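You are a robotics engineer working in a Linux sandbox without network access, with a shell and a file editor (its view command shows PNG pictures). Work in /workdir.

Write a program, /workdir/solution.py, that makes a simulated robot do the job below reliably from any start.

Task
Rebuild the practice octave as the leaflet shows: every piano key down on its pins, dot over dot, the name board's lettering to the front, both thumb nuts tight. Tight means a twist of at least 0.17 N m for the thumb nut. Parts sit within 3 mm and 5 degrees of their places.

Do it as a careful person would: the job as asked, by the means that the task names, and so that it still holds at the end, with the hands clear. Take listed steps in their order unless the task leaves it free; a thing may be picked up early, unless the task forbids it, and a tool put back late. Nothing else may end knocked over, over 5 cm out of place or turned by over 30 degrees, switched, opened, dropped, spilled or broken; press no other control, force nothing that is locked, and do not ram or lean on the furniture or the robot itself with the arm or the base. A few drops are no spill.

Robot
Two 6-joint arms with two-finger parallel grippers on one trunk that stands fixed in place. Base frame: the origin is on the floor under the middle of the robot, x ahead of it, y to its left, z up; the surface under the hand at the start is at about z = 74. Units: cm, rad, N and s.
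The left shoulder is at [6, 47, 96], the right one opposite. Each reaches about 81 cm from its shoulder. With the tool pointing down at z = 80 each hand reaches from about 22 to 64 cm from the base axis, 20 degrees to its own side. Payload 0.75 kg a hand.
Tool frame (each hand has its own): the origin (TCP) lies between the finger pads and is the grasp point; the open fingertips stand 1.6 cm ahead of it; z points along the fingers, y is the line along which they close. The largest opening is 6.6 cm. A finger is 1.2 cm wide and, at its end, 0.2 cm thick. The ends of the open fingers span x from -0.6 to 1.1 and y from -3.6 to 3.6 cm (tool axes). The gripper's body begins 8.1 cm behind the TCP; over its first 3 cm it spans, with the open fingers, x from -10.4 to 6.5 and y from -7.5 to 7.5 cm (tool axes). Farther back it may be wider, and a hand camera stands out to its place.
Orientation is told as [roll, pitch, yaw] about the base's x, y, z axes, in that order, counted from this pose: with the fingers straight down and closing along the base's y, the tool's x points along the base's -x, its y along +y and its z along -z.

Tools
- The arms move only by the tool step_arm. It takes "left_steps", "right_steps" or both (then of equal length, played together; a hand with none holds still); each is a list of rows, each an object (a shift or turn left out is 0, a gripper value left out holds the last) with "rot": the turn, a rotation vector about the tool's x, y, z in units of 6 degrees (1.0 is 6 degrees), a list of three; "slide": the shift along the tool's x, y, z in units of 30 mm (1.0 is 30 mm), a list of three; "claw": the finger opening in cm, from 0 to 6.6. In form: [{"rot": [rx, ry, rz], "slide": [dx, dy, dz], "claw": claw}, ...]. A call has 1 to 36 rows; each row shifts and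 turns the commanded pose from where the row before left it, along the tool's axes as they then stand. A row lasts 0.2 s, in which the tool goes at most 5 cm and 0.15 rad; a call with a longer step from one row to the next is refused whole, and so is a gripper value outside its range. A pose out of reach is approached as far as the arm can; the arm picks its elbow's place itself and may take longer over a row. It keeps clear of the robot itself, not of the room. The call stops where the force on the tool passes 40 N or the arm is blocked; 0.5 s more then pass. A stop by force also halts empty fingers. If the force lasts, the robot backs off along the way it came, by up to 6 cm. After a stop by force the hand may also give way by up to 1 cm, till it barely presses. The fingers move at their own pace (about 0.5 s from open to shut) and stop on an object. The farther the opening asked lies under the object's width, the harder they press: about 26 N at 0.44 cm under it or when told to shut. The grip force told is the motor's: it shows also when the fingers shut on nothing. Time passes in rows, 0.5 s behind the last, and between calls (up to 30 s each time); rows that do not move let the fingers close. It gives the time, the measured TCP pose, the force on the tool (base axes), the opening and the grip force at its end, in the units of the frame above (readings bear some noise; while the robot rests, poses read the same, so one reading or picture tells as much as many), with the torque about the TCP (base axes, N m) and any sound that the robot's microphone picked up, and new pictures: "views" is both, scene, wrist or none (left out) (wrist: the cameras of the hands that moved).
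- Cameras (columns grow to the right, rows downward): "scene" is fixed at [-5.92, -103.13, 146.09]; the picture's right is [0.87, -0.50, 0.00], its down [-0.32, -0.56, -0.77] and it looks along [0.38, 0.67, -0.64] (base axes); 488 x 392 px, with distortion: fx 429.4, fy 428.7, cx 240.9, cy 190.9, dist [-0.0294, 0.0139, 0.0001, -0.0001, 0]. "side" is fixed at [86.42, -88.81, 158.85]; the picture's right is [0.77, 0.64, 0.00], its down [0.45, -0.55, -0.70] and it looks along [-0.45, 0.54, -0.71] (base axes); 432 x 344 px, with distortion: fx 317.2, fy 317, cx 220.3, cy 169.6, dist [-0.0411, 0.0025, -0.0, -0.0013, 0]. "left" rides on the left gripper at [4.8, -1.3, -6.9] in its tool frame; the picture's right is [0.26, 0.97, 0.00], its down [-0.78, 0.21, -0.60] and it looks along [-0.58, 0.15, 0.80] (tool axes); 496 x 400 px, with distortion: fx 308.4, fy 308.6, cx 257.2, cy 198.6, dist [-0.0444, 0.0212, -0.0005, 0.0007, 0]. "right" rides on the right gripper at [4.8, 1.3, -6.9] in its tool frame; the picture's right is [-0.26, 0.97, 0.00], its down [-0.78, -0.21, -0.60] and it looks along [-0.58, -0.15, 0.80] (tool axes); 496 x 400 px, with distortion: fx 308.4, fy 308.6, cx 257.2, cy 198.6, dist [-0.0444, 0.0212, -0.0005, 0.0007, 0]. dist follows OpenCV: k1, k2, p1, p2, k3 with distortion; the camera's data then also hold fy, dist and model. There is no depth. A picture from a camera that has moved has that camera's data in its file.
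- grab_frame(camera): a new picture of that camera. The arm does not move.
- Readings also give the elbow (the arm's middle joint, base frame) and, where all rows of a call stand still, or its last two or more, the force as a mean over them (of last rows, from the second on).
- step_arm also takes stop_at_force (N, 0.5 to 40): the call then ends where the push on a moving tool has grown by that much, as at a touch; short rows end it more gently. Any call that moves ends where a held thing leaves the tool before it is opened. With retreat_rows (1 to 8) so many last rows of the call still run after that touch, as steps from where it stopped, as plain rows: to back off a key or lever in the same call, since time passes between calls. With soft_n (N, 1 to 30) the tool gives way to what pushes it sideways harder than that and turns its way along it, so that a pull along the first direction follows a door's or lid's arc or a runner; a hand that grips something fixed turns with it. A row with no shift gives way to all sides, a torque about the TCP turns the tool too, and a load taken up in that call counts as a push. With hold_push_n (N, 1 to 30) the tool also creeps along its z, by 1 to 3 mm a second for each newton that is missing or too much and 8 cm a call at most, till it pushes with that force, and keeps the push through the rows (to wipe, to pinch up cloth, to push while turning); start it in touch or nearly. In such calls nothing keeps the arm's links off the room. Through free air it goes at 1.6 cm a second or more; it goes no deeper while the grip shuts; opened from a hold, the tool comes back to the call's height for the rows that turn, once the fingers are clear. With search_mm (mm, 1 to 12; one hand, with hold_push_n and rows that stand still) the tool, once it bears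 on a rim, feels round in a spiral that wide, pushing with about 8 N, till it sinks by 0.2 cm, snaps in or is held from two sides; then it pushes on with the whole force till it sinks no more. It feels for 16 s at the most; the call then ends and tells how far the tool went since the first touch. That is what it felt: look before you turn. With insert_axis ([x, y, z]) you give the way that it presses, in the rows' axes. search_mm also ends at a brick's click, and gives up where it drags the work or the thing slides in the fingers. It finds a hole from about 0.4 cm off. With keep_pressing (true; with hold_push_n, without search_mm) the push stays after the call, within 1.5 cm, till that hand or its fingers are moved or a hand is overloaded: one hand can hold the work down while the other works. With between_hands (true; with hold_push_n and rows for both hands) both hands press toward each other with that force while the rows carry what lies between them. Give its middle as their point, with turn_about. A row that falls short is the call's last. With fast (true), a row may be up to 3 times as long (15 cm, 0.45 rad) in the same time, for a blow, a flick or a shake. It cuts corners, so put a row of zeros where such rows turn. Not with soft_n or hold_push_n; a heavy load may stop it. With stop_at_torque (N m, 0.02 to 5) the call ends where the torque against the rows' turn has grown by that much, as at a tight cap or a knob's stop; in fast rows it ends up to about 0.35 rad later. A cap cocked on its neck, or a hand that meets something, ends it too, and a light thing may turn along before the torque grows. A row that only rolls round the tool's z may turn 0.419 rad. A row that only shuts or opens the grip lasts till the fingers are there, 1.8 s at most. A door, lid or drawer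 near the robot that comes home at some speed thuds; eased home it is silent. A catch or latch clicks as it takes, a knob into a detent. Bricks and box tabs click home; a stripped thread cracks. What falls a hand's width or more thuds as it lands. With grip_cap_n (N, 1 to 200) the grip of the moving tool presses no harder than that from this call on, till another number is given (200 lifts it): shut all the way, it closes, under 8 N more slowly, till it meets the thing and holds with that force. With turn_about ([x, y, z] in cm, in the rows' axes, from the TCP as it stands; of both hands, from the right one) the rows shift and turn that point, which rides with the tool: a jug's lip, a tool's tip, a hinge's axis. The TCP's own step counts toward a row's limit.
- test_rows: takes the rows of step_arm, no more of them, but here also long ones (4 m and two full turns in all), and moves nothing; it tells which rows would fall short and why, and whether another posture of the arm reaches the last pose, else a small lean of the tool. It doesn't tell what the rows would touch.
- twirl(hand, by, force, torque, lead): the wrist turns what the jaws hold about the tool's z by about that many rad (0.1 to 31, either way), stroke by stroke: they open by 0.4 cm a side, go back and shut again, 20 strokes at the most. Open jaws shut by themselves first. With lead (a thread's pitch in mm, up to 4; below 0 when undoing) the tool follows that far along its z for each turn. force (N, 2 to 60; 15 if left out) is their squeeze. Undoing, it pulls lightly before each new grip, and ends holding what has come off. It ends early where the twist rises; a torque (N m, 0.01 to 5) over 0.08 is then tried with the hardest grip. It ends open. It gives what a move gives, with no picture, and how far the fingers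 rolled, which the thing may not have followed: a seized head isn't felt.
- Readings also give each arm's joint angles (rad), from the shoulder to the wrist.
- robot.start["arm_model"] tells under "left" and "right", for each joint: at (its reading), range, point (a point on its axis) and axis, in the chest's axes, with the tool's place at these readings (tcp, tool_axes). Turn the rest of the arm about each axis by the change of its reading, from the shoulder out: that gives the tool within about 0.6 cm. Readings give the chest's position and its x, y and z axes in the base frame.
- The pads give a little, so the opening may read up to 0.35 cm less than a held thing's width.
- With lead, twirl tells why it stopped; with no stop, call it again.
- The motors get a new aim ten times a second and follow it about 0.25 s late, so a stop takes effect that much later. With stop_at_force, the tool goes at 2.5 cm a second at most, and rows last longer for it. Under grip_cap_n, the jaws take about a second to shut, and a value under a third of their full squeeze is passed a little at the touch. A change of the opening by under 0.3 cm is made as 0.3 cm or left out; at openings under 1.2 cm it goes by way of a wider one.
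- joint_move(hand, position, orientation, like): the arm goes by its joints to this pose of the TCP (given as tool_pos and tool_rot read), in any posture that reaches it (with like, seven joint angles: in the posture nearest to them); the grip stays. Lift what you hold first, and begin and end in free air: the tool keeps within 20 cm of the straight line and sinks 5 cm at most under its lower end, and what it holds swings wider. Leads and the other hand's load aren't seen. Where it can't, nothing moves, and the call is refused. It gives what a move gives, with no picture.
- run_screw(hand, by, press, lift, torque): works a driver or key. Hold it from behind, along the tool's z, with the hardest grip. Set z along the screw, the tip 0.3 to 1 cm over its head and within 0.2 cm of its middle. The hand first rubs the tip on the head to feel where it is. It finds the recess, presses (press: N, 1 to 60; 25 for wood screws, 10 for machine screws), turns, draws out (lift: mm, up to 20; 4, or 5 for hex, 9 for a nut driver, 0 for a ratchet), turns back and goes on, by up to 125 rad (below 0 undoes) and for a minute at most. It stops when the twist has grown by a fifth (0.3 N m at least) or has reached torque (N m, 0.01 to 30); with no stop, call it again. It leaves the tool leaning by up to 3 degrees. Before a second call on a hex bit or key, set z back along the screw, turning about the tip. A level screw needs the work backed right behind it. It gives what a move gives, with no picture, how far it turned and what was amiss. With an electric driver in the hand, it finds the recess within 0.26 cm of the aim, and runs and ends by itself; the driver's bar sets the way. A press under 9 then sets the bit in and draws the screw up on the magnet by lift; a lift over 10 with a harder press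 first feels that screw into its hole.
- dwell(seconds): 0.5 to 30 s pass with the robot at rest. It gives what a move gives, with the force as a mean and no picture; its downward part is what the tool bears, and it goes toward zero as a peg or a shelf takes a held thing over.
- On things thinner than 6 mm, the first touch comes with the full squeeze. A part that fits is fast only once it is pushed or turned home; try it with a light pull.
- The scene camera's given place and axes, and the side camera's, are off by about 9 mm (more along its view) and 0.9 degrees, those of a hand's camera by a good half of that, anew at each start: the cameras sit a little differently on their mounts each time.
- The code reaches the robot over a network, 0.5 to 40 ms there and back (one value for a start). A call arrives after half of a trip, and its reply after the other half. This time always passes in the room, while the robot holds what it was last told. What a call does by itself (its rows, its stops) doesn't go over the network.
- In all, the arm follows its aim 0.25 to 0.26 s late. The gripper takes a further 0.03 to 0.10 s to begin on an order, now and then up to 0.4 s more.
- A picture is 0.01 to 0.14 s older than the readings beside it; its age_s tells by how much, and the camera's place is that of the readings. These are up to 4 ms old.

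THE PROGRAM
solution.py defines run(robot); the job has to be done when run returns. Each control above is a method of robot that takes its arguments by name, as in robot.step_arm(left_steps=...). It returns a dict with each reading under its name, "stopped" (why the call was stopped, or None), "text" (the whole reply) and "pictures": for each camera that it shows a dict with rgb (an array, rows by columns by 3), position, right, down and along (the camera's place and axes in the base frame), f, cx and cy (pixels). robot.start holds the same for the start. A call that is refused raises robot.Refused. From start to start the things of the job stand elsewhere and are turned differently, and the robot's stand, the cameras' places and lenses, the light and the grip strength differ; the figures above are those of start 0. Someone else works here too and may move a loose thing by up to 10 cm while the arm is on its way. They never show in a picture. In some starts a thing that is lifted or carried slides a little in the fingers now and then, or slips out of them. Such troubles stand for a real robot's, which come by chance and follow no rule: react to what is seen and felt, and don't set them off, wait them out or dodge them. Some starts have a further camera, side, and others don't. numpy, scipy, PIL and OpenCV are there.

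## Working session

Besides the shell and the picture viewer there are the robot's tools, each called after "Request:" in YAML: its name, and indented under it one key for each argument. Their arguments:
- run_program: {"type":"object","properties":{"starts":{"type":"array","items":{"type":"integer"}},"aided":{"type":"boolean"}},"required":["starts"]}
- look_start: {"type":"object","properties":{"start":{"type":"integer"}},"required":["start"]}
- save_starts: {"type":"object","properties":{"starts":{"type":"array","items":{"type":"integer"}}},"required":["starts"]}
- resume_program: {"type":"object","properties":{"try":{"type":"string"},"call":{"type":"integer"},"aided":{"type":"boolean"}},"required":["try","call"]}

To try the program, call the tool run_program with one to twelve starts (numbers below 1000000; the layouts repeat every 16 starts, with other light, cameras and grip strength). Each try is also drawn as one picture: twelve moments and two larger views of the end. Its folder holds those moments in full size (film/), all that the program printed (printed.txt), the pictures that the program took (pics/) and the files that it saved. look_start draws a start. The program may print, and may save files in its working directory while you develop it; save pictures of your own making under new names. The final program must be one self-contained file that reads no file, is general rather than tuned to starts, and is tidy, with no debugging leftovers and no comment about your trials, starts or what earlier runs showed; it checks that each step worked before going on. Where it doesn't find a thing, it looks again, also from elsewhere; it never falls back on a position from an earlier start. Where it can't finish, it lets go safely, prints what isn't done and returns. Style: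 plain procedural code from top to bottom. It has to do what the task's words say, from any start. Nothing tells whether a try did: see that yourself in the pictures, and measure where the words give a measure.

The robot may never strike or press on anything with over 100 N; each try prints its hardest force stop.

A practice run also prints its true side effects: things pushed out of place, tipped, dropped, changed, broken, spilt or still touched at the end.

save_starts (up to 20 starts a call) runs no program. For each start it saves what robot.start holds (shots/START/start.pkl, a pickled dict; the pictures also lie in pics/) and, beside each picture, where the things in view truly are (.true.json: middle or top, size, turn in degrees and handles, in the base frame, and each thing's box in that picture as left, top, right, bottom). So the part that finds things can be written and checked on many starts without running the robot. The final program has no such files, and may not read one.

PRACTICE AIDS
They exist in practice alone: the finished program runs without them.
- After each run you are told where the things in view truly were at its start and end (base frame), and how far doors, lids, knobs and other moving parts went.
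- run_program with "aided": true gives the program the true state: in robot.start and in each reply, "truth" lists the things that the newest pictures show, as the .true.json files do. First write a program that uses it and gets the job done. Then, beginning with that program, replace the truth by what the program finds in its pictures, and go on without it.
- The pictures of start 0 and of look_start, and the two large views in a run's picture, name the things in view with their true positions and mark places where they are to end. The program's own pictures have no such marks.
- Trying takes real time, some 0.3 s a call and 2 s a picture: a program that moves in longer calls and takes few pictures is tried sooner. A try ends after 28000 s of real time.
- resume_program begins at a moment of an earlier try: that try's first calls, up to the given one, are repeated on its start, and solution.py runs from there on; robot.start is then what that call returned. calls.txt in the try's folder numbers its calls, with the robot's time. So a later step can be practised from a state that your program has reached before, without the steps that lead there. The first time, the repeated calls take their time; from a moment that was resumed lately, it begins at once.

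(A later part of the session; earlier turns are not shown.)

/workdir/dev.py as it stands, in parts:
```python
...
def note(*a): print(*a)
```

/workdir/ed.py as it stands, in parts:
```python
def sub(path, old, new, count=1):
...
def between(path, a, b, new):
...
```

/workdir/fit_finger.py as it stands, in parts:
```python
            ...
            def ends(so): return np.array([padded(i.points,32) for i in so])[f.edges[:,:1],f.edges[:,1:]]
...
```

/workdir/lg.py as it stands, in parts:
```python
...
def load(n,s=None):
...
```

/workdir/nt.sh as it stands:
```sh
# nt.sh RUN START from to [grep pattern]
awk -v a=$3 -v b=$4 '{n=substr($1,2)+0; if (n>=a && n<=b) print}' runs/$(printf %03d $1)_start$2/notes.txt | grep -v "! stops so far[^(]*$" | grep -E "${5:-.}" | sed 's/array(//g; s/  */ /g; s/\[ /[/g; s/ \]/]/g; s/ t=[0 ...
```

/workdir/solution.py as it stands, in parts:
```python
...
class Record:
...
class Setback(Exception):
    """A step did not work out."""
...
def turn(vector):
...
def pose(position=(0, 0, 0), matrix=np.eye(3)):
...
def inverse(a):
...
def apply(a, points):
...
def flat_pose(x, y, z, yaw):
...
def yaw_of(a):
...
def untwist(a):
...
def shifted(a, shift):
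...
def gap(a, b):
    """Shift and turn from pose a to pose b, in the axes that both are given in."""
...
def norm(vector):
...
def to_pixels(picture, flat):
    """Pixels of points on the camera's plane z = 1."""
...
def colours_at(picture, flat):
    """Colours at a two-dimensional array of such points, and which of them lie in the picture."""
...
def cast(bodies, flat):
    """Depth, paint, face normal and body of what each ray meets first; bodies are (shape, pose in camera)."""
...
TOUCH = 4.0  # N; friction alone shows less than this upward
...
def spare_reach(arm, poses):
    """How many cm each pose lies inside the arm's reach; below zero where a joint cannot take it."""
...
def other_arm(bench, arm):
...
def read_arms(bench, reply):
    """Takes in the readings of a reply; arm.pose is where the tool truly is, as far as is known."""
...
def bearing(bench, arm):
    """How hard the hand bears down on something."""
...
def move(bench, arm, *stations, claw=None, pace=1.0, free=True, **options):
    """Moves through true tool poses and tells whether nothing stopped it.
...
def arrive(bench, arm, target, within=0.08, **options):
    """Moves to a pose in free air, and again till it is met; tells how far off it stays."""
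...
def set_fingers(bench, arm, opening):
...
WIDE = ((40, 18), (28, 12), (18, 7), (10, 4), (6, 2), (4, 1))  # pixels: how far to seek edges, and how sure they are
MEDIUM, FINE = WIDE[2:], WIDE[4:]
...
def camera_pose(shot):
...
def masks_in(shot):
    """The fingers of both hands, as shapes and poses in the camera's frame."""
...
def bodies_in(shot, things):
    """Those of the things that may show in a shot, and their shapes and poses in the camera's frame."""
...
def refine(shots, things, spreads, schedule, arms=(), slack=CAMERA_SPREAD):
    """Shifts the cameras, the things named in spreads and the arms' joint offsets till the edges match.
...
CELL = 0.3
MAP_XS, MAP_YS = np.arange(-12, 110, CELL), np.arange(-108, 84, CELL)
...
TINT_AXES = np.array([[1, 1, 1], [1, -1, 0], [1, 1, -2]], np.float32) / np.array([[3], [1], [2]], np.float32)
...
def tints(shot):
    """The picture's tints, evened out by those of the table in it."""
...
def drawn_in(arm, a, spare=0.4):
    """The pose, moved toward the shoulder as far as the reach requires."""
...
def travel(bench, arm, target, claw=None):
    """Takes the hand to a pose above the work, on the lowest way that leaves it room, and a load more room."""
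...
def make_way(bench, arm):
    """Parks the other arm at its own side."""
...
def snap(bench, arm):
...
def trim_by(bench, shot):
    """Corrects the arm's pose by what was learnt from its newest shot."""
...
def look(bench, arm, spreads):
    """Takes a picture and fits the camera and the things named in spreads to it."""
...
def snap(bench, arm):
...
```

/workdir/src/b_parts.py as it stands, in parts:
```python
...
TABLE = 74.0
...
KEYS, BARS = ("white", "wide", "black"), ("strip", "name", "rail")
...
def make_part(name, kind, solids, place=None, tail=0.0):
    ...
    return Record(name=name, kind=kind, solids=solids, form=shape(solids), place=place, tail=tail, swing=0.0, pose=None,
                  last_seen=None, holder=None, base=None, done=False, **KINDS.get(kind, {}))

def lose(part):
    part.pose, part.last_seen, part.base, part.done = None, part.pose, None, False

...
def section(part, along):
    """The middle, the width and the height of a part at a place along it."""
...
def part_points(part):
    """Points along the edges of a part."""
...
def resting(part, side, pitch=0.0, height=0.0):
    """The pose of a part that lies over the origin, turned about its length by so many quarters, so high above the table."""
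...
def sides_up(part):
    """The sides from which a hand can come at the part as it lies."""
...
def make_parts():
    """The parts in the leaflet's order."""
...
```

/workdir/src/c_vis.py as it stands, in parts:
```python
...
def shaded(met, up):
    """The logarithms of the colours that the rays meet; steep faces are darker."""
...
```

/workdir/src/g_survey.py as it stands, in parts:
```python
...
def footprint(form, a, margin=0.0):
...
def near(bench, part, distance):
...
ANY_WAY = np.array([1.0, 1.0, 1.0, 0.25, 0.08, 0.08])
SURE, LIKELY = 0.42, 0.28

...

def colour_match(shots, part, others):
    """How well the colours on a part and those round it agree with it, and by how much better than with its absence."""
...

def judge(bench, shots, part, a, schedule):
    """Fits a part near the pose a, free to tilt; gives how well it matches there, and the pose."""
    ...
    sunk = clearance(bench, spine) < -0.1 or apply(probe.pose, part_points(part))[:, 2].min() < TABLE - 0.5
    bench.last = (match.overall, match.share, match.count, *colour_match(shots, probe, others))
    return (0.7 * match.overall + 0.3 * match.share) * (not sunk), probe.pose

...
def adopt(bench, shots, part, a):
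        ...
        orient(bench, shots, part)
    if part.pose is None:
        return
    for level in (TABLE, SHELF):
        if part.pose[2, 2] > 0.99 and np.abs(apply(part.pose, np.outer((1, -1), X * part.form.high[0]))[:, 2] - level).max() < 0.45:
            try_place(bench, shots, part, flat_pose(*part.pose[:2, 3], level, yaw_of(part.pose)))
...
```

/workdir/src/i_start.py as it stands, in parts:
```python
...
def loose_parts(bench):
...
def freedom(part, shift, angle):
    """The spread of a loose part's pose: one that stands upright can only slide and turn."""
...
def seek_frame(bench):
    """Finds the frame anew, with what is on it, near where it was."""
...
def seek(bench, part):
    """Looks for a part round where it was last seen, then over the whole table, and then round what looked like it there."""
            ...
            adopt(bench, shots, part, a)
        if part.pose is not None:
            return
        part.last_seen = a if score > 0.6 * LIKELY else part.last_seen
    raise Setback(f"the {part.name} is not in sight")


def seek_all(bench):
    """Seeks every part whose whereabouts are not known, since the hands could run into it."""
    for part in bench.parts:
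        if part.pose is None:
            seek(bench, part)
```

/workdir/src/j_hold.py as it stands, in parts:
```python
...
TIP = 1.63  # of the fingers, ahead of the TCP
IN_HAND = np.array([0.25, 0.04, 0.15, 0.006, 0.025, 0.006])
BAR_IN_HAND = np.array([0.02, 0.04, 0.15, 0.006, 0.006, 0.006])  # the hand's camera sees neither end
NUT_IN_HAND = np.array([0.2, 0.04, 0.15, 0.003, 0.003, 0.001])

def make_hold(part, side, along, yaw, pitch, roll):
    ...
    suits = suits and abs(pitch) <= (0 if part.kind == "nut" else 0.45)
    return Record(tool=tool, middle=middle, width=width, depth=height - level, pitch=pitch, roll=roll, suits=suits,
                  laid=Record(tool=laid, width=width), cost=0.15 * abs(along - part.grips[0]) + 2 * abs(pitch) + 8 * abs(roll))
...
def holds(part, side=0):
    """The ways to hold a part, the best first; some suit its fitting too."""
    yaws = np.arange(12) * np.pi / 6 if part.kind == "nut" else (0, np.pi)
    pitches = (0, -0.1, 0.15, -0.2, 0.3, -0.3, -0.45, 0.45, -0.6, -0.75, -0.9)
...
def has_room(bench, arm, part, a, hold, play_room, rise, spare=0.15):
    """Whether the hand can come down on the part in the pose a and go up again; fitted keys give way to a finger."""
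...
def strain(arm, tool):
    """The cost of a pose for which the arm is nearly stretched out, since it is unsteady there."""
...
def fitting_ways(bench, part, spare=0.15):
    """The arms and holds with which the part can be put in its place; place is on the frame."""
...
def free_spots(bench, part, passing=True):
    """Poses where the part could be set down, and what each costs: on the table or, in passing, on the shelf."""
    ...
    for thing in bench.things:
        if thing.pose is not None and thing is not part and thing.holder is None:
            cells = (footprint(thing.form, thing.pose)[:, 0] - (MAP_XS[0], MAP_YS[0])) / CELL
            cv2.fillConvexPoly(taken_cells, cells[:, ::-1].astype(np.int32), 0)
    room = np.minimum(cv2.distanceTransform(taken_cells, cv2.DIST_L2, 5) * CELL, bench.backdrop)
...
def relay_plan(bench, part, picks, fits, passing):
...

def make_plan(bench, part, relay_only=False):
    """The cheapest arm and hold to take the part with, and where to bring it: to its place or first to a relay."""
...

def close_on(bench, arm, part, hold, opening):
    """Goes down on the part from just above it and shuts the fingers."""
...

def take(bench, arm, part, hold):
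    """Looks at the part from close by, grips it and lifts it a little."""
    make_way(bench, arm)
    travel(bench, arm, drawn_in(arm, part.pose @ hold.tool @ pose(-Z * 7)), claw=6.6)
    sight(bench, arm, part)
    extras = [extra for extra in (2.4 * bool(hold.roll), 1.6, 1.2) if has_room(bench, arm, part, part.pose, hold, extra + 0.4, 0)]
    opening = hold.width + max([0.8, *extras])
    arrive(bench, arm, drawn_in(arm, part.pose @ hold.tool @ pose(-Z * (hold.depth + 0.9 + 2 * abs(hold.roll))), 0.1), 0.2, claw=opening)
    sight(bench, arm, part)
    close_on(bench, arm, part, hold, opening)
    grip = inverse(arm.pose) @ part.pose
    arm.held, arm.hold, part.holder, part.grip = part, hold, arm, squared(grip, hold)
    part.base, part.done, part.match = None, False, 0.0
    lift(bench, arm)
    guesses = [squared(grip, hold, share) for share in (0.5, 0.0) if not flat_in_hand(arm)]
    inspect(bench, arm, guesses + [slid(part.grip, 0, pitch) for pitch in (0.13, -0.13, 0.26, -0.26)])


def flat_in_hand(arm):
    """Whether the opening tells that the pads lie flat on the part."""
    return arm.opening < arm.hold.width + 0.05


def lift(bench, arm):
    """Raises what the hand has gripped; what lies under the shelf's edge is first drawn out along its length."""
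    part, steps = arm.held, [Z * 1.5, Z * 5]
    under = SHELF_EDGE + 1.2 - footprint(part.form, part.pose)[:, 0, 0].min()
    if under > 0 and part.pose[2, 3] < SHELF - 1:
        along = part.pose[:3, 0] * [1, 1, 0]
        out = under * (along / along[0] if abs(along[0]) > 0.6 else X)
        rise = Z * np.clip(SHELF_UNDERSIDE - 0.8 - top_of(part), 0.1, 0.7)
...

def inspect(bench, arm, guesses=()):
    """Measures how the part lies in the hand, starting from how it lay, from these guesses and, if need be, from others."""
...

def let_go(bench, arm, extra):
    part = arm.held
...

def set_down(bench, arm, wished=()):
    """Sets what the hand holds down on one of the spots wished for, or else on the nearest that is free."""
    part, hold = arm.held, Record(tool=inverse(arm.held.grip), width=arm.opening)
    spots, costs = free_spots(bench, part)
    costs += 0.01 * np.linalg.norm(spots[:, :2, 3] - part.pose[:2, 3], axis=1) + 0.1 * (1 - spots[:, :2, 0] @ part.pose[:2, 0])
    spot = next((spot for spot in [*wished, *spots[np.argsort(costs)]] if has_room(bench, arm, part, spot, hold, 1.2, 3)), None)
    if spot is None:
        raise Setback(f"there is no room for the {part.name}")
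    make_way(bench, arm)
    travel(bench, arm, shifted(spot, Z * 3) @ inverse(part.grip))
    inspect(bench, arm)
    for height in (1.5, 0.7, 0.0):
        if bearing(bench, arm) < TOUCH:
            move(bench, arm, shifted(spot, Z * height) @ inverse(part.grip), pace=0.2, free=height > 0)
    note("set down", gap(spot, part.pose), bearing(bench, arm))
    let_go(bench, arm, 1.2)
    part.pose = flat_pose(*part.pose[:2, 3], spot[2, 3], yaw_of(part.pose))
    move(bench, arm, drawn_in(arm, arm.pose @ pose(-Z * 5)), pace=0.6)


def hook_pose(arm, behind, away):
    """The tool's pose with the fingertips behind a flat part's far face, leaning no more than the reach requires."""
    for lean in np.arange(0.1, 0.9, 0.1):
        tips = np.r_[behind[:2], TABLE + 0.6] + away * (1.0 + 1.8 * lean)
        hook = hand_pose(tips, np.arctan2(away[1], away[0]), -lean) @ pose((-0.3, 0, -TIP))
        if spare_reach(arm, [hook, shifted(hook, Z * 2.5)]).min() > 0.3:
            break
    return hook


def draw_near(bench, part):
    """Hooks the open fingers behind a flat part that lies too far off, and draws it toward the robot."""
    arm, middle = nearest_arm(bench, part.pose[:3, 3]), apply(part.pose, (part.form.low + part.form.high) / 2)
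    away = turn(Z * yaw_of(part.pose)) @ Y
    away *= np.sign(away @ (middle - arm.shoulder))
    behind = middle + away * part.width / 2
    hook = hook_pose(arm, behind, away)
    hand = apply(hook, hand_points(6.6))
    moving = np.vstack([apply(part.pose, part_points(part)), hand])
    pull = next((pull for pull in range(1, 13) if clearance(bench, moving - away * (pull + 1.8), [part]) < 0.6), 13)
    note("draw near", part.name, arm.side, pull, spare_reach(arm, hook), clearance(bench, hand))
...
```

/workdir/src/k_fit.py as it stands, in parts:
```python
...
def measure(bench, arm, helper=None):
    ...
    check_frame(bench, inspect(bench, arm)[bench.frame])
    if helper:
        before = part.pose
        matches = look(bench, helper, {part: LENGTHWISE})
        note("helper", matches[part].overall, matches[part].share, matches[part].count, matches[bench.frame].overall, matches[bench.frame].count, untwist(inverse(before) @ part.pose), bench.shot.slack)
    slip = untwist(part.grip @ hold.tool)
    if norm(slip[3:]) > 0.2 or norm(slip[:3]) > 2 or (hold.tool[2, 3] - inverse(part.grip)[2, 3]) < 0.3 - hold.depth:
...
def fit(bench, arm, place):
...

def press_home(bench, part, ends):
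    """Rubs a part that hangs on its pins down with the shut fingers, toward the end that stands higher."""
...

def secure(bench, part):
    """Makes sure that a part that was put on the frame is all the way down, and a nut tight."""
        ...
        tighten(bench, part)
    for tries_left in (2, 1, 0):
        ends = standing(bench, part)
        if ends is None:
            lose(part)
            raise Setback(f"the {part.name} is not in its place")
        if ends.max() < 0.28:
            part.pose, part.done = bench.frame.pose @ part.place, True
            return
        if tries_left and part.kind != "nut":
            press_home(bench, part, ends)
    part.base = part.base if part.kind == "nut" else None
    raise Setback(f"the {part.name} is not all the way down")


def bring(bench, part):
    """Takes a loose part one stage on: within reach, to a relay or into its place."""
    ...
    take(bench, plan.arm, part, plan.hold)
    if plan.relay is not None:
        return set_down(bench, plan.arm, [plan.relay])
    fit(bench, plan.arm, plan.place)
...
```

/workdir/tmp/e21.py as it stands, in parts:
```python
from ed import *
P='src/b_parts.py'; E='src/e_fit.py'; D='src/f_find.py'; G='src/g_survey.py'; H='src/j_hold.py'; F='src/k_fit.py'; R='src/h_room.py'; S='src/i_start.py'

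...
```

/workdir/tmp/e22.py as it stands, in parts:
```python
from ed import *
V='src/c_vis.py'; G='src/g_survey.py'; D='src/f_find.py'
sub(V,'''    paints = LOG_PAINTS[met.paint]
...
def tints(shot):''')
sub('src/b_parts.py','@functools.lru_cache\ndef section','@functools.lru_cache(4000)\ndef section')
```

```bash
cd /workdir; cat mock.py mk.sh ed.py; cat tmp/t3.py; cat st.py
```

```text
# mock.py LAYOUT SEED "events" [file] : my own rough stand-in for the robot (kinematic; only falls are simulated), to catch slips in the code. Output in runs/900_start<SEED>
# events: dict(fitted=N parts already on the frame, drop={grasp no: calls later}, slide={grasp no: (calls later, along, pitch)}, put={part no: pose}, fall={part no: pose})
import sys, os, runpy, mujoco
from dev import *
from lg import calls
layout, seed = int(sys.argv[1]), int(sys.argv[2]); EV = eval(sys.argv[3]) if len(sys.argv) > 3 else {}
rng = np.random.default_rng(seed)
def render(bodies, pic, up):
    H, W = 400, 496; f = pic['f']
    u, v = (np.arange(W) - pic['cx']) / f, (np.arange(H) - pic['cy']) / pic['fy']
    depth = np.full((H, W), 999., np.float32); img = np.zeros((H, W, 3), np.float32) + (150, 160, 130)
    for form, a in bodies:
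        C = apply(a, form.corners); P = form.planes @ inverse(a)
        for c, p, paint in zip(C, P, form.paint):
            if c[:, 2].max() < 0.1: continue
            if c[:, 2].min() < 0.1: i0, i1, j0, j1 = 0, H, 0, W
            else:
                o = c[:, :2] / c[:, 2:]; j0, j1 = np.searchsorted(u, (o[:, 0].min(), o[:, 0].max())); i0, i1 = np.searchsorted(v, (o[:, 1].min(), o[:, 1].max()))
            if i0 >= i1 or j0 >= j1: continue
            p = np.unique(p, axis=0).astype(np.float32)
            s = p[:, 0, None, None] * u[None, None, j0:j1].astype(np.float32) + p[:, 1, None, None] * v[None, i0:i1, None].astype(np.float32) + p[:, 2, None, None]
            d = -p[:, 3, None, None] / np.where(np.abs(s) < 1e-9, 1e-9, s)
            e = np.where(s < 0, d, -np.inf); en = e.max(0)
            hit = (en > 0) & (en < np.where(s >= 0, d, np.inf).min(0)) & (en < depth[i0:i1, j0:j1])
            if not hit.any(): continue
            L = LOG_PAINTS[paint]; col = np.exp(L - (0.29 * (1 - np.clip(p[:, :3] @ up, 0, 1)) * (L.mean() - 3.3))[:, None]) - 15
            depth[i0:i1, j0:j1][hit] = en[hit]; img[i0:i1, j0:j1][hit] = col[e[:, hit].argmax(0)]
    return np.clip(cv2.GaussianBlur(img, (0, 0), 0.8) + rng.normal(0, 2, img.shape), 0, 255).astype(np.uint8)
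def fall(part, others, velocity=np.zeros(6)):
    assets, k = [], [0]
    def geoms(t, a):
        out = ''
        for s in t.solids:
            if np.ptp(s.points[:, 2]) < 0.1: continue
            pts = s.points.copy()
            if t.kind != 'fixed': pts[:, 2] = np.where(np.abs(pts[:, 2] - SHADE) < 1e-6, 0, pts[:, 2])
            k[0] += 1; assets.append(f'<mesh name="m{k[0]}" vertex="{" ".join(map(str, (apply(a, pts) / 100).ravel()))}"/>'); out += f'<geom type="mesh" mesh="m{k[0]}" density="600" friction=".5 .003 .0001"/>'
        return out
    world = ''.join(geoms(t, t.pose) for t in others if norm(t.pose[:2, 3] - part.pose[:2, 3]) < 50 or t.kind == 'fixed')
    q = Rotation.from_matrix(part.pose[:3, :3]).as_quat()[[3, 0, 1, 2]]
    body = f'<body pos="{" ".join(map(str, part.pose[:3, 3] / 100))}" quat="{" ".join(map(str, q))}"><freejoint/>{geoms(part, np.eye(4))}</body>'
    m = mujoco.MjModel.from_xml_string(f'<mujoco><option timestep=".0005"/><default><geom solref=".003 1"/></default><asset>{"".join(assets)}</asset><worldbody><geom type="plane" size="3 3 1" pos="0 0 .74" friction=".5 .003 .0001"/>{world}{body}</worldbody></mujoco>')
    d = mujoco.MjData(m); d.qvel[:] = velocity
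    mujoco.mj_step(m, d, 4000)
    part.pose = pose(d.qpos[:3] * 100, Rotation.from_quat(d.qpos[3:][[1, 2, 3, 0]]).as_matrix())
def inside(t, pts):
    own = apply(inverse(t.pose), pts); P = t.form.planes
    return (P[..., :3] @ own.T + P[..., 3:]).max(1).min(0)
class Mock:
    class Refused(Exception): pass
    def __init__(s):
        s.start = calls(18, 33)[0]; s.t = 0; s.n = 0; s.grasps = 0; s.due = None
        home, poses = pickle.load(open('/workdir/tmp/layouts.pkl', 'rb'))[layout]
        s.parts = make_parts(); s.frame = make_part('frame', 'fixed', frame_solids()); s.frame.pose = shifted(home, EV.get('shift', (0, 0, 0))); s.platform = make_platform()
        for n, (p, o) in enumerate(zip(s.parts, poses)):
            p.pose = o; p.h = None
            if p.kind == 'name': p.form = shape(p.solids + [box((x, x + .15), (.5, .515), (1.6, 2.3), 'brass') for x in np.arange(-4, 4, .45)])
            if n < EV.get('fitted', 0): p.pose, p.base = s.frame.pose @ p.place, s.frame
        s.things = [s.frame, s.platform, *s.parts]
        for n, a in EV.get('put', {}).items(): s.parts[n].pose = a
        s.scenery = [(shape([box((0, 90), (-95, 70), (70, 74), 'table'), box((80, 81), (-35, 5), (74, 104), 'white')]), np.eye(4))]
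        s.arms = {}
        for side in ('left', 'right'):
            a = make_arm(s.start, side); r = s.start[side + '_tool_rot']; a.read = hand_pose(s.start[side + '_tool_pos'], r[2], r[1], r[0]); a.q = joints_for(a, a.read)[0]
            a.aim = tool_poses(a, a.q - sag(a.q[None]))[0]; a.off = rng.normal(0, 1, 6) * OFFSET_SPREAD * .8; a.opening = 6.6; a.force = np.zeros(3); a.moment = np.zeros(3); a.pic = s.start['pictures'][side]
            a.told = inverse(a.read) @ campose(a.pic); a.mount = a.told @ twist(rng.normal(0, 1, 6) * np.repeat([.25, .006], 3)); a.pose = tool_poses(a, a.q[None] + a.off)[0]; s.arms[side] = a
        s.warned = set()
    def say(s, *a): print(f'   <mock {s.n}>', *a, flush=True)
    def truth(s): return [dict(name=p.name, pose=p.pose) for p in s.parts]
    def reply(s, stopped=None, shoot=()):
        r = {'stopped': stopped, 'text': stopped or 'time_s', 'time_s': s.t, 'pictures': {}, 'truth': s.truth()}
        for side, a in s.arms.items():
            read = tool_poses(a, a.q[None])[0]
            r.update({side + '_tool_pos': read[:3, 3].round(2), side + '_tool_rot': Rotation.from_matrix(read[:3, :3] @ DOWN).as_euler('xyz').round(3), side + '_grip_width': a.opening, side + '_contact_force': a.force, side + '_moment': a.moment})
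            if side in shoot:
                told, cam = read @ a.told, a.pose @ a.mount; pic = dict(a.pic, position=told[:3, 3], right=told[:3, 0], down=told[:3, 1], along=told[:3, 2], dist=np.zeros(5))
                bodies = [(t.form, t.pose) for t in s.things if in_view(t.form, inverse(cam) @ t.pose)] + s.scenery + [(shape(finger_solids(b.opening)), b.pose) for b in s.arms.values()]
                pic['rgb'] = render([(f, inverse(cam) @ b) for f, b in bodies], pic, cam[2, :3]); r['pictures'][side] = pic
        return r
    def seat(s, p):
        for q in s.parts:
            if q.kind == p.kind and (q.name == p.name):
                for yaw in (0, np.pi)[:1 + (p.kind in ('strip', 'rail', 'name'))]:
                    place = q.place @ flat_pose(0, 0, 0, yaw); e = gap(s.frame.pose @ place, p.pose)
                    if norm(e[:2]) < .3 and e[2] < p.entry - .4 and (p.kind == 'nut' and abs(p.pose[2, 2]) > .99 or norm(e[3:]) < .06): return place
    def release(s, a, velocity=np.zeros(6)):
        p, a.held = a.held, None
        if p is s.frame: return
        place = s.seat(p)
        if place is not None:
            p.base, p.at = s.frame, place; p.h = (THREAD_START if p.h is None else p.h) if p.kind == 'nut' else None
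            p.pose = s.frame.pose @ shifted(place, Z * (p.h or 0))
        else:
            before = p.pose; p.base = p.h = None; fall(p, [t for t in s.things if t is not p], velocity); e = gap(before, p.pose)
            if norm(e[:3]) > .5 or norm(e[3:]) > .1: s.say(p.name, 'fell', e, 'up', p.pose[2, :3])
    def claw(s, a, w):
        if a.held and w > a.opening + .1: s.release(a)
        if a.held: return
        if w < a.opening:
            ys = np.arange(-a.opening / 2, a.opening / 2, .02); pts = apply(a.pose, np.array([(x, y, z) for x, z in ((.3, 1.45), (0, 1.45), (.6, 1.45), (.3, 1.0)) for y in ys]))
            for t in [*s.parts, s.frame]:
                hit = (inside(t, pts) < 0).reshape(4, -1).any(0)
                if hit.any() and np.ptp(ys[hit]) > w:
                    grip = inverse(a.pose) @ t.pose
                    if t is not s.frame and not (t.kind == 'nut' and t.base):
                        normal = max((sg * grip[:3, k] for k in range(3) for sg in (1, -1)), key=lambda n: n[1])
                        if t.kind == 'nut' and abs(grip[1, 2]) < .7: normal = Y - grip[:3, 2] * grip[1, 2]; normal /= norm(normal)
                        grip = pose(Z * 1.3, turn(np.cross(normal, Y))) @ pose(-Z * 1.3 - Y * ys[hit].mean()) @ grip; t.pose = a.pose @ grip
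                        hit = (inside(t, pts) < 0).reshape(4, -1).any(0)
                    a.held, a.grip, a.opening = t, grip, np.ptp(ys[hit]) - .07; s.grasps += t is not s.frame
                    if s.grasps in EV.get('drop', {}): s.due = (s.n + EV['drop'][s.grasps], a, None)
                    if s.grasps in EV.get('slide', {}): s.due = (s.n + EV['slide'][s.grasps][0], a, EV['slide'][s.grasps][1:])
                    return
        a.opening = w
    def step_arm(s, left_steps=(), right_steps=(), views=None, stop_at_torque=None):
        s.n += 1; s.t += .7; side = 'left' if left_steps else 'right'; a = s.arms[side]; rows = left_steps or right_steps; stopped = None
        assert 0 < len(rows) <= 36
        for k, row in enumerate(rows):
            slide, rot = np.array(row.get('slide', (0, 0, 0))) * 3., np.array(row.get('rot', (0, 0, 0))) * np.radians(6)
            if norm(slide) > 5 or norm(rot) > .15 or not 0 <= row.get('claw', 1) <= 6.6: raise s.Refused('row too long')
            s.t += .2; a.aim = a.aim @ twist(np.r_[slide, rot]); q = joints_for(a, a.aim)[0]; q += sag(q[None])[0]
            if (q < JOINT_LOW - .1).any() or (q > JOINT_HIGH + .14).any(): s.say('joint limit', side, q)
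            band = FRICTION + .63 * np.abs(sag(q[None])[0]) * (np.arange(6) == 1); before = a.pose
            a.q = np.clip(a.q, q - band, q + band); a.pose = tool_poses(a, a.q[None] + a.off)[0]; p = a.held; a.moment = np.zeros(3)
            if p is s.frame:
                p.pose = shifted(p.pose, (a.pose - before)[:3, 3] * [1, 1, 0])
            elif p:
                p.pose = a.pose @ a.grip; place = s.seat(p) if p.kind == 'nut' else None
                if place is not None:
                    p.h = np.clip((THREAD_START if p.h is None else p.h) - untwist(inverse(before) @ a.pose)[5] * .1 / 2 / np.pi, 0, THREAD_START)
                    if p.h == 0:
                        a.moment = Z * .35
                        if stop_at_torque: stopped = 'torque'; a.aim = tool_poses(a, a.q[None])[0]; break
            if 'claw' in row: s.claw(a, row['claw'])
            if s.due and s.due[1] is a and a.held and s.n >= s.due[0] and k >= len(rows) // 2:
                if s.due[2] is None: s.say('DROP', a.held.name, a.held.pose[:3, 3]); s.release(a, np.r_[(a.pose - before)[:3, 3] / 20, rng.normal(0, EV.get('spin', 1), 3)]); a.opening = 0.
                else: s.say('SLIDE', a.held.name); a.grip = slid(a.grip, *s.due[2]); a.held.pose = a.pose @ a.grip
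                s.due = None
            pts = apply(a.pose, hand_points(a.opening)); load = a.held and a.held is not s.frame and apply(a.held.pose, part_points(a.held))
            for t in s.things:
                if t is not a.held and (s.n, t.name) not in s.warned and (t.kind == 'fixed' or norm(t.pose[:3, 3] - a.pose[:3, 3]) < 32):
                    d = inside(t, pts).min(); dl = inside(t, load).min() if a.held and a.held is not s.frame and s.seat(a.held) is None else 0
                    if d < -.05 and t.kind == 'rail' and not t.base and a.opening > 6: t.pose = shifted(t.pose, (a.pose - before)[:3, 3] * [1, 1, 0]); continue
                    if t.kind in KEYS and t.base and a.held and a.held.kind == 'strip' or t.kind in KEYS and t.base and s.parts[15].base and norm(a.pose[:3, 3] - s.parts[15].pose[:3, 3]) < 5: continue
                    if min(d, dl) < -.2: s.warned.add((s.n, t.name)); s.say('hit', t.name, round(d, 2), round(dl, 2))
            if pts[:, 2].min() < TABLE - .15: s.say('hit table', pts[:, 2].min())
        return s.reply(stopped, [side] if views else [])
robot = Mock()
for n, a in EV.get('fall', {}).items():
    p = robot.parts[n]; p.pose = a; p.base = None; fall(p, [t for t in robot.things if t is not p], np.r_[0, 0, 0, rng.normal(0, EV.get('spin', 1), 3)]); robot.say(p.name, 'lies at', p.pose[:3, 3], 'up', p.pose[2, :3])
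if __name__ == '__main__':
    out = f'/workdir/runs/900_start{seed}'; os.system(f'rm -rf {out}; mkdir -p {out}'); os.chdir(out); t = time.time()
    G = runpy.run_path(sys.argv[4] if len(sys.argv) > 4 else '/workdir/solution.py'); G = G['run'].__globals__
    if EV.get('fitted'):
        make = G['make_parts']; cal = G['calibrate']
        def calibrate(bench):
            on = [p for p in robot.parts if p.base]; things = robot.things; robot.things = [t for t in things if t not in on]
            shots = cal(bench); robot.things = things
            for p in bench.parts[:EV['fitted']]: p.base, p.done, p.pose = bench.frame, True, bench.frame.pose @ p.place
            return shots
        G['calibrate'] = calibrate
    G['run'](robot)
    print('mock: placed', sum(p.base is not None for p in robot.parts), 'nuts', [p.h for p in robot.parts[-2:]], 'calls', robot.n, 'real', round(time.time() - t))
# mk.sh "LAYOUT SEED events" ... : mock runs, two at a time
cd /workdir; for j in "$@"; do echo "$j"; done | xargs -P2 -I{} -d'\n' bash -c 'read l s e <<< "{}"; OMP_NUM_THREADS=1 timeout 1500 python mock.py $l $s "${e:-dict()}" $FILE > tmp/m$s.txt 2>&1'
for j in "$@"; do read l s e <<< "$j"; echo "== $l $s: $(grep -v '^[0-9]*$' tmp/m$s.txt | uniq | tail -n ${N:-8} | cut -c1-${W:-130})"; done
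def sub(path, old, new, count=1):
    s=open(path).read(); assert old in s, (path, old); open(path,'w').write(s.replace(old,new,count))
def between(path, a, b, new):
    s=open(path).read(); i=s.index(a); j=s.index(b,i) if b else len(s); open(path,'w').write(s[:i]+new+s[j:])
from st import *
import dev
for run,start,n,lo,hi in ((20,46,216,217,228),(20,44,74,39,48),(20,41,109,110,120),(20,40,61,62,72)):
  b=load_state(run,start,n); S=load_shots(b,run,start,lo,hi); take_stock(b,S)
  c=np.mean([apply(camera_pose(s),Z*25)[:2] for s in S],0); area=[(v-18,v+18) for v in c]; print('--',start,c)
  for k in (0,8,13,15,16,17,18):
    p=Record(**vars(b.parts[k])); p.pose=None; p.last_seen=None; t=time.time()
    sc,a=best_pose(b,S,p,area)
    if a is None: print(p.name,'none'); continue
    judge(b,S,p,a,FINE); print(f'{p.name:12s}',round(sc,2),a[:3,3].round(1),a[2,:3].round(1),np.round(b.last,2),round(time.time()-t))
# bench from a checkpoint: load_state(run,start,n)
from dev import *
import dev, lg
def load_state(run,start,n):
    state=pickle.load(open(f'{lg.rundir(run,start)}/state_{n}.pkl','rb')); s,L=lg.calls(run,start)
    bench=Record(robot=None,arms=[Record(**a,held=None) for a in state['arms']],parts=make_parts(),frame=make_part("frame","fixed",frame_solids()),platform=make_platform(),backdrop=state['backdrop'].astype(float),doubt=None,least_match=.15,upset=False,home=state['home'])
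    bench.things=[bench.frame,bench.platform,*bench.parts]
    for t,d in zip(bench.things,state['things']):
        d.pop('place'); t.base=bench.frame if d.pop('fitted') else None; vars(t).update(d)
    for a,k in zip(bench.arms,state['held']):
        if k is not None: a.held=bench.things[k]; a.held.holder=a
    read_arms(bench,[e for e in L if e['n']==n][0]['r']); return bench
def load_shots(bench,run,start,lo,hi):
    out=[]
    for k in lg.looks(run,start):
        if lo<=k['n']<=hi:
            s=Record(**k['shot']); s.arm=[a for a in bench.arms if a.side==k['shot']['arm']['side']][0]; s.fingers=finger_mask(s.opening); s.slack=np.zeros(6); out.append(s)
    return out
def show_shots(bench,shots,scale=.9,cols=4,extra=()):
    ims=[]
    for s in shots:
        im=shot_overlay(s,bench.things+list(extra),2); cv2.putText(im,str(getattr(s,'n','')),(5,35),0,1.2,(0,255,255),2); ims.append(im)
    mont(ims,'/workdir/tmp/a.png',scale/2,cols)
```

```bash
cd /workdir; for d in runs/01[6-9]_* runs/020_*; do [ -f $d/notes.txt ] && grep -H -i -E "left the|slipped|slid in|GUESSES|thud" $d/notes.txt | sed 's#runs/##; s#/notes.txt##' | cut -c1-150 | head -8; done | grep -v GUESS | head -60; cat nt.sh; cat main_name.py
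```

```text
019_start33:[298 t=549]    ! stopped in row 8 (right hand): the held thing left the tool; the commanded pose is now the measured one
019_start33:[298 t=549] SETBACK the pink key slipped out of the hand
019_start34:[287 t=536]    ! stopped in row 5 (right hand): the held thing left the tool; the commanded pose is now the measured one
019_start34:[287 t=536] SETBACK the pink key slipped out of the hand
019_start35:[166 t=317] SETBACK the green key has slid in the hand
019_start35:[638 t=1186] SETBACK the name board has slid in the hand
019_start36:[357 t=656]    ! stopped in row 5 (right hand): the held thing left the tool; the commanded pose is now the measured one
019_start36:[357 t=656] SETBACK the black key slipped out of the hand
019_start36:[585 t=1104] SETBACK the name board has slid in the hand
019_start37:[418 t=788]    ! stopped in row 5 (right hand): the held thing left the tool; the commanded pose is now the measured one
019_start37:[418 t=788] SETBACK the black key slipped out of the hand
019_start39:[522 t=994] SETBACK the front strip has slid in the hand
020_start46:[114 t=276] SETBACK the name board has slid in the hand
020_start46:[216 t=489]    ! stopped in row 5 (right hand): the held thing left the tool; the commanded pose is now the measured one
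020_start46:[216 t=489] SETBACK the name board slipped out of the hand
# nt.sh RUN START from to [grep pattern]
awk -v a=$3 -v b=$4 '{n=substr($1,2)+0; if (n>=a && n<=b) print}' runs/$(printf %03d $1)_start$2/notes.txt | grep -v "! stops so far[^(]*$" | grep -E "${5:-.}" | sed 's/array(//g; s/  */ /g; s/\[ /[/g; s/ \]/]/g; s/ t=[0-9]*//' | cut -c1-${W:-170}


def run(robot):
    bench = set_up(robot)
    if not RESUME:
        if not persist(bench, 3, survey): return
        persist(bench, 2, complete_survey)
    persist(bench, 3, bring_frame_near)
    part = bench.parts[16]
    for k in range(4):
        ok = persist(bench, 4, advance, part)
        print(k, ok)
        if not ok: break
        if k < 3: part.base, part.done = None, False
    free_hands(bench)
    for a in bench.arms: make_way(bench, a)
```

```bash
cd /workdir; grep -l pressed runs/0*/notes.txt | head; cat > tmp/e23.py <<'EOF'
from ed import *
G='src/g_survey.py'; J='src/j_hold.py'; K='src/k_fit.py'; I='src/i_start.py'; B='src/b_parts.py'
between(G,'def colour_match','def judge','''def colour_gain(shots, part, others):
    """By how much the colours where a part would show agree better with it than with its absence."""
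    points = part_points(part)[::1 + 2 * int(part.form.high[0] > 8)]
    middles = np.array([section(part, along)[0] for along in points[:, 0]])
    points = np.vstack([middles + 0.6 * (points - middles) * way for way in ((1, 1, 1), (1, 1, 0), (1, 0, 1))])
    gains = []
    for shot in shots:
        shown, bodies = bodies_in(shot, [part, *others])
        if part in shown:
            places = apply(bodies[0][1], points)
            flat = places[:, :2] / np.maximum(places[:, 2:], 0.1)
            tint = cv2.remap(tints(shot), *to_pixels(shot.picture, flat[None]), cv2.INTER_LINEAR)[0]
            present, absent = (cast(bodies[first:] + masks_in(shot), flat) for first in (0, 1))
            misses = [(tint - shaded(met, camera_pose(shot)[2, :3]) @ TINT_AXES.T) / (0.4, 0.09, 0.1) for met in (present, absent)]
            gain = np.subtract(*((1 + (miss ** 2).sum(1) / 3) ** -2 for miss in misses))
            gains += list(gain[colours_at(shot.picture, flat[None])[1][0] & (present.body == 0)])
    return sum(gains) / (len(gains) + 5)


''')
sub(G,'''    bench.last = (match.overall, match.share, match.count, *colour_match(shots, probe, others))
    return (0.7 * match.overall + 0.3 * match.share) * (not sunk), probe.pose''',
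'''    colours = np.clip(4 * colour_gain(shots, probe, others), 0.1, 1)
    return (0.7 * match.overall + 0.3 * match.share) * colours * (not sunk), probe.pose''')
sub(G,'SURE, LIKELY = 0.42, 0.28','SURE, LIKELY = 0.38, 0.25')

sub(B,'last_seen=None, holder=None,','last_seen=None, sought=False, holder=None,')
sub(B,'part.pose, part.last_seen, part.base, part.done = None, part.pose, None, False','part.pose, part.last_seen, part.sought, part.base, part.done = None, part.pose, False, None, False')
sub(I,'''        if part.pose is not None:
            return
        part.last_seen = a if score > 0.6 * LIKELY else part.last_seen
    raise Setback(f"the {part.name} is not in sight")
''','''        if part.pose is not None:
            break
        part.last_seen = a if score > 0.6 * LIKELY else part.last_seen
    part.sought = True
''')
between(I,'def seek_all',None,'''def seek_all(bench):
    """Seeks the parts that have gone missing, since the hands could run into them."""
    for part in bench.parts:
        if part.pose is None and not part.sought:
            seek(bench, part)
''')

sub(J,'return Record(tool=tool, middle=middle, width=width,','return Record(tool=tool, side=side, middle=middle, width=width,')
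sub(J,'yaws = np.arange(12) * np.pi / 6 if part.kind == "nut" else (0, np.pi)','yaws = np.arange(12) * np.pi / 6 if part.kind == "nut" and not side else (0, np.pi)')
sub(J,'''        if thing.pose is not None and thing is not part and thing.holder is None:
            cells = (footprint(thing.form, thing.pose)[:, 0] - (MAP_XS[0], MAP_YS[0])) / CELL
''','''        a = thing.last_seen if thing.pose is None else thing.pose
        if a is not None and thing is not part:
            cells = (footprint(thing.form, a, 4.0 * (thing.pose is None))[:, 0] - (MAP_XS[0], MAP_YS[0])) / CELL
''')
between(J,'def make_plan','def close_on','''def picking_ways(bench, part, side, play_room):
    """Some arms and holds with which the part can be taken by that side."""
    picks = []
    for arm, hold in itertools.product(bench.arms, holds(part, side)):
        if (sum(pick.arm is arm and pick.hold.pitch == hold.pitch for pick in picks) < 2
                and has_room(bench, arm, part, part.pose, hold, play_room, 1)):
            picks.append(Record(arm=arm, hold=hold, cost=hold.cost + strain(arm, part.pose @ hold.tool), relay=None))
    return picks


def make_plan(bench, part, relay_only=False):
    """The cheapest arm and hold to take the part with, and where to bring it: to its place or first to a relay."""
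    fits = sorted(fitting_ways(bench, part), key=lambda way: way.cost)
    if not fits:
        raise Setback(f"the hands cannot get at the place of the {part.name}")
    for side, play_room in itertools.product(sides_up(part), (0.9, 0.45)):
        plans = [Record(**{**vars(fit), "cost": fit.cost + strain(fit.arm, part.pose @ fit.hold.tool)}) for fit in fits[:40]
                 if not (side or relay_only) and has_room(bench, fit.arm, part, part.pose, fit.hold, play_room, 1)]
        if not any(plan.cost < 1.3 for plan in plans):
            picks = picking_ways(bench, part, side, play_room)
            plans += picks if side else filter(None, [relay_plan(bench, part, picks, fits[:10], not relay_only)])
        if plans:
            return min(plans, key=lambda plan: plan.cost)
    return None


def sight(bench, arm, part):
    """Makes sure that a loose part lies where it is thought to."""
    before = part.pose
    spreads = {thing: freedom(thing, 0.15, 0.01) for thing in near(bench, part, 12) if thing in loose_parts(bench)}
    match = look(bench, arm, {**spreads, part: freedom(part, 0.4, 0.03)})[part]
    note("sight", part.name, arm.side, match.overall, match.share, match.count, gap(before, part.pose), bench.shot.slack)
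    if not match.good:
        part.pose = before
        lose(part)
        raise Setback(f"the {part.name} is not where it was")


def sight_offered(bench, arm, part):
    """Measures where the other hand truly holds the part out."""
    giver, probe = part.holder, Record(**{**vars(part), "holder": None})
    others = [thing for thing in bench.things if thing is not part]
    match = refine([snap(bench, arm)], [probe, *others], {probe: IN_THE_AIR}, WIDE[1:], slack=None)[probe]
    note("offered", match.overall, match.share, match.count, gap(part.pose, probe.pose))
    if match.overall < 0.18:
        raise Setback(f"the {part.name} is not where the other hand should hold it")
    giver.trim = probe.pose @ inverse(part.pose) @ giver.trim
    read_arms(bench, bench.reply)


''')
sub(J,'NUT_IN_HAND =','IN_THE_AIR = np.array([0.4, 0.5, 0.5, 0.03, 0.02, 0.02])\nNUT_IN_HAND =')
between(J,'def take(','def flat_in_hand','''def take(bench, arm, part, hold):
    """Looks at the part from close by, grips it and lifts it a little, or has the other hand leave it."""
    giver, seen = part.holder, sight_offered if part.holder else sight
    if not giver:
        make_way(bench, arm)
    travel(bench, arm, drawn_in(arm, part.pose @ hold.tool @ pose(-Z * 7)), claw=6.6)
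    seen(bench, arm, part)
    extras = [extra for extra in (2.4 * bool(hold.roll), 1.6, 1.2) if has_room(bench, arm, part, part.pose, hold, extra + 0.4, 0)]
    opening = hold.width + max([0.8, *extras])
    arrive(bench, arm, drawn_in(arm, part.pose @ hold.tool @ pose(-Z * (hold.depth + 0.9 + 2 * abs(hold.roll))), 0.1), 0.2, claw=opening)
    seen(bench, arm, part)
    close_on(bench, arm, part, hold, opening)
    grip = inverse(arm.pose) @ part.pose
    arm.held, arm.hold, part.holder, part.grip = part, hold, arm, squared(grip, hold)
    part.base, part.done, part.match = None, False, 0.0
    if giver:
        giver.held = None
        set_fingers(bench, giver, giver.opening + 1.6)
        back_off(bench, giver)
    else:
        lift(bench, arm)
    guesses = [squared(grip, hold, share) for share in (0.5, 0.0) if not flat_in_hand(arm)]
    inspect(bench, arm, guesses + [slid(part.grip, 0, pitch) for pitch in (0.13, -0.13, 0.26, -0.26)])


def back_off(bench, arm):
    move(bench, arm, drawn_in(arm, arm.pose @ pose(-Z * 5)), pace=0.6)


''')
between(J,'def inspect','def let_go','''def best_grip(bench, shot, part, spread, groups, enough):
    """Fits a held part to a shot from one grip after another, group by group, till it matches well enough."""
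    tried = []
    for group in groups:
        for part.grip in group:
            part.pose = part.holder.pose @ part.grip
            matches = refine([shot], bench.things, {part: spread}, MEDIUM)
            match = matches[part]
            score = match.overall * (1 if match.good else 0.6) if shot.arm is part.holder else (match.overall + match.share) / 2
            tried.append((score * (0.8 if tried else 1), part.grip, shot.slack, matches))
        if max(item[0] for item in tried) > enough:
            break
    score, part.grip, shot.slack, matches = max(tried, key=lambda item: item[0])
    trim_by(bench, shot)
    if part.grip is not tried[0][1] or len(tried) > 9: note("GUESSES", len(tried), tried[0][0], score)
    note("inspect" if shot.arm is part.holder else "helper", matches[part].overall, matches[part].share, matches[part].count, matches[bench.frame].overall, matches[bench.frame].count, untwist(inverse(groups[0][0]) @ part.grip), bench.shot.slack)
    return score, matches


def inspect(bench, arm, guesses=()):
    """Measures how the part lies in the hand, starting from how it lay, from these guesses and, if need be, from others."""
    part, shot = arm.held, snap(bench, arm)
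    before = squared(part.grip, arm.hold, 0.5 * flat_in_hand(arm))
    spread = NUT_IN_HAND if part.kind == "nut" else BAR_IN_HAND if part.kind in BARS else IN_HAND
    slides = (0,) if part.kind in BARS else (0, 0.8, -0.8, 1.6, -1.6)
    others = [slid(before, along, pitch) for along in slides for pitch in (0, 0.15, -0.15, 0.3, -0.3)][1:]
    part.match, matches = best_grip(bench, shot, part, spread, ([before, *guesses], others), max(0.22, 0.68 * part.match))
    return matches


''')
between(J,'def set_down','def hook_pose','''def set_down(bench, arm, wished=()):
    """Sets what the hand holds down on one of the spots wished for, or else on the nearest that is free.

    A nut that stood on its rim is let go tilted, so that it falls flat.
    """
    part, hold = arm.held, Record(tool=inverse(arm.held.grip), width=arm.opening)
    side = np.sin(arm.hold.side * np.pi / 2) / 2 if part.kind == "nut" else arm.hold.side
    spots, costs = free_spots(bench, part, not side)
    costs += 0.01 * np.linalg.norm(spots[:, :2, 3] - part.pose[:2, 3], axis=1) + 0.1 * (1 - spots[:, :2, 0] @ part.pose[:2, 0])
    spots = spots[np.argsort(costs)] @ shifted(resting(part, side), -Z * TABLE)
    spot = next((spot for spot in [*wished, *spots] if has_room(bench, arm, part, spot, hold, 1.2, 3, 1.0)), None)
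    if spot is None:
        raise Setback(f"there is no room for the {part.name}")
    make_way(bench, arm)
    travel(bench, arm, shifted(spot, Z * 3) @ inverse(part.grip))
    inspect(bench, arm)
    for height in (1.5, 0.7, 0.0):
        if bearing(bench, arm) < TOUCH:
            move(bench, arm, shifted(spot, Z * height) @ inverse(part.grip), pace=0.2, free=height > 0)
    note("set down", gap(spot, part.pose), bearing(bench, arm))
    let_go(bench, arm, 1.2)
    if side:
        lose(part)
    else:
        part.pose = flat_pose(*part.pose[:2, 3], spot[2, 3], yaw_of(part.pose))
    back_off(bench, arm)


def meeting(giver, taker):
    """A pose in mid-air for the part that one hand holds, and a hold in which the other can take it by the next side."""
    own, options = inverse(giver.held.grip), []
    for side in (1, 3) if giver.hold.side == 2 else (0,):
        for hold in holds(giver.held, side):
            tips, bodies = (apply(hold.tool, point)[0] - apply(own, point)[0] for point in (Z * TIP, -Z * 9.5))
            if hold.roll or abs(hold.pitch) > 0.35 or abs(tips) < 3.5 or bodies * np.sign(tips) < 6.4:
                continue
            up = -own[:3, 2] - hold.tool[:3, 2]
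            level = pose(matrix=turn(X * np.arctan2(up[1], up[2]))) @ pose(-(own[:3, 3] + hold.tool[:3, 3]) / 2)
            poses = np.array([flat_pose(40, 0, 95, yaw) @ level for yaw in np.arange(24) * np.pi / 12])
            tools = ((giver, poses @ own), (taker, poses @ hold.tool), (taker, poses @ hold.tool @ pose(-Z * 7)))
            ease = np.min([np.minimum(spare_reach(arm, a), -20 * arm.sign * a[:, 1, 2]) for arm, a in tools], axis=0)
            options += [(hold.cost - 0.1 * ease[n], poses[n], hold) for n in np.flatnonzero(ease > 4)]
    if not options:
        raise Setback(f"the hands cannot turn the {giver.held.name} over")
    return min(options, key=lambda option: option[0])[1:]


def set_upright(bench, part):
    """Passes a part that lay on its side or its back from hand to hand till it is upright, and sets it down."""
    while part.holder.hold.side and part.kind != "nut":
        giver, taker = part.holder, other_arm(bench, part.holder)
        a, hold = meeting(giver, taker)
        note("meeting", giver.side, yaw_of(a), hold.side, hold.tool[0, 3], hold.pitch)
        make_way(bench, giver)
        travel(bench, giver, a @ inverse(part.grip))
        inspect(bench, giver)
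        take(bench, taker, part, hold)
    set_down(bench, part.holder)
    if part.kind in BARS:
        lose(part)


''')
sub(J,'''    move(bench, arm, drawn_in(arm, arm.pose @ pose(-Z * 5)), pace=0.6)
    seek_frame(bench)''','''    back_off(bench, arm)
    seek_frame(bench)''')

between(K,'''    if helper:
        before = part.pose''','    slip = untwist','''    if helper:
        others = [part.grip @ pose(X * along) for along in (1, -1, 2, -2) if gap(bench.frame.pose @ part.place, part.pose)[2] > part.entry - 0.5]
        best_grip(bench, snap(bench, helper), part, LENGTHWISE, ([part.grip], others), 0.25)
''')
between(K,'def press_home','def secure','')
between(K,'''    for tries_left in (2, 1, 0):''','def bring(','''    ends = standing(bench, part)
    if ends is None:
        lose(part)
        raise Setback(f"the {part.name} is not in its place")
    if ends.max() > 0.28:
        part.base = part.base if part.kind == "nut" else None
        raise Setback(f"the {part.name} is not all the way down")
    part.pose, part.done = bench.frame.pose @ part.place, True


''')
sub(K,'''    if plan.relay is not None:
        return set_down''','''    if plan.hold.side:
        return set_upright(bench, part)
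    if plan.relay is not None:
        return set_down''')
sub(K,'''    if part.pose is None:
        seek(bench, part)
    if part.base is None:
''','''    part.sought = False
    seek_all(bench)
    if part.pose is None:
        raise Setback(f"the {part.name} is not in sight")
    if part.base is None:
''')
EOF
python - < tmp/e23.py; ./build.sh main.py; python chk.py solution.py | grep -v _L; python - <<'EOF'
from dev import *
home, poses = pickle.load(open('/workdir/tmp/layouts.pkl', 'rb'))[2]
print(home[:2,3]); 
for p,a in zip(make_parts(),poses): print(p.name,a[:2,3].round(1),round(yaw_of(a),2), end='; ')
EOF
```

```text
runs/019_start32/notes.txt
unused ['_os', '_refine']
[ 26.144 -15.372]
red key [ 34.1 -37.5] -0.05; orange key [36.7 17.9] -0.05; yellow key [ 43.2 -46.2] 0.02; green key [38.   1.5] 0.1; teal key [39.2 26.7] 0.05; blue key [ 38.  -57.5] 0.0; purple key [37.4 11.8] -0.02; pink key [ 35.9 -42. ] -0.02; black key [32.5 34.5] -0.07; black key [39.   6.4] 0.0; black key [37.  21.4] 0.0; black key [ 36.1 -33.5] -0.01; black key [ 31.9 -51.1] 0.0; cheek block [ 61.2 -21.1] -1.19; cheek block [59.7 -4.7] 2.17; front strip [67.6 25.5] 1.2; name board [55.9 14.3] -1.56; rail [ 40.4 -64.5] 0.08; thumb nut [ 57.6 -40.1] -1.48; thumb nut [ 58.9 -33.3] -2.68; 
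```

```bash
cd /workdir; grep -n -B8 -A6 pressed runs/019_start32/notes.txt | sed 's/array(//g; s/  */ /g' | cut -c1-170 | head -50
```

```text
41-[108 t=233] inspect 0.49 0.44 73.0 0.47 263.0 [-0.029 -0.005 0.004 0.003 0.017 0.004] [ 0.076 -0.143 -0.026 0.003 0.001 0.001]
42-[110 t=235] inspect 0.5 0.45 75.0 0.48 230.0 [-0.016 -0.005 -0.008 0.002 0.012 0.002] [ 0.093 -0.16 -0.04 0.003 0.002 0.001]
43-[110 t=235] hover [ 0.056 0.048 3.277 0.003 0.007 -0.001] -1.2
44-[111 t=237] down [ 0.035 -0.032 2.304 -0.003 -0.001 -0.001] [-2.4, -1.9, -1.9]
45-[112 t=239] down [ 0.048 -0.047 1.306 -0.002 -0.002 -0.003] [-1.2, -1.2, -2.0]
46-[113 t=240] inspect 0.55 0.47 76.0 0.4 345.0 [-0.019 0.004 0.011 0.003 0.009 0.001] [ 0.061 -0.215 -0.056 -0.001 0.004 0. ]
47-[113 t=240] threaded [ 0.021 -0.06 1.307 0.002 0.003 -0. ] [-1.3, -1.2, -1.7]
48-[117 t=245] checked 0.62 0.58 277.0 [-0.034 0.022 0.52 0.013 0.033 -0.017] [0.956 0.085] [ 23.359 -25.065 74. -0. 0. 0.003] [ 0.192 -0.003 -0.192 0.003 0.003 0.007]
49:[122 t=256] pressed [ 0.236 0.281 0.152 0.013 -0.014 -0.001] [-1.2, -0.9, 14.1]
50-[125 t=262] checked 0.6 0.56 291.0 [-0.008 0.047 0.542 0.013 0.035 -0.024] [1. 0.084] [ 23.352 -25.085 74. -0. 0. 0.002] [ 0.165 0.003 -0.196 0.003 0.003 0.007]
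51:[129 t=272] pressed [ 0.231 0.16 0.158 0.013 -0.012 -0.002] [-3.4, -5.1, 12.4]
52-[132 t=277] checked 0.59 0.57 270.0 [ 0.05 0.069 0.539 0.011 0.035 -0.033] [1.001 0.078] [ 23.362 -25.083 74. -0. 0. 0.002] [ 0.16 0.033 -0.2 0.004 0.003 0.006]
53-[134 t=280] checked 0.66 0.58 354.0 [-0.015 0.051 0.55 0.025 0.032 -0.03 ] [0.968 0.131] [ 23.265 -25.033 74. -0. 0. 0.002] [-0.063 -0.122 -0.234 0.004 0.004 0.003]
54-[136 t=285] checked 0.46 0.44 295.0 [-0.041 0.065 0.643 0.01 0.041 -0.034] [1.181 0.105] [ 23.267 -25.091 74. -0. 0. 0.005] [ 0.102 -0.043 -0.154 0. 0.002 0.003]
55-[136 t=285] SETBACK the orange key is not in its place
56-[136 t=285] checkpoint
57-[171 t=348] SETBACK the orange key is not in sight
```

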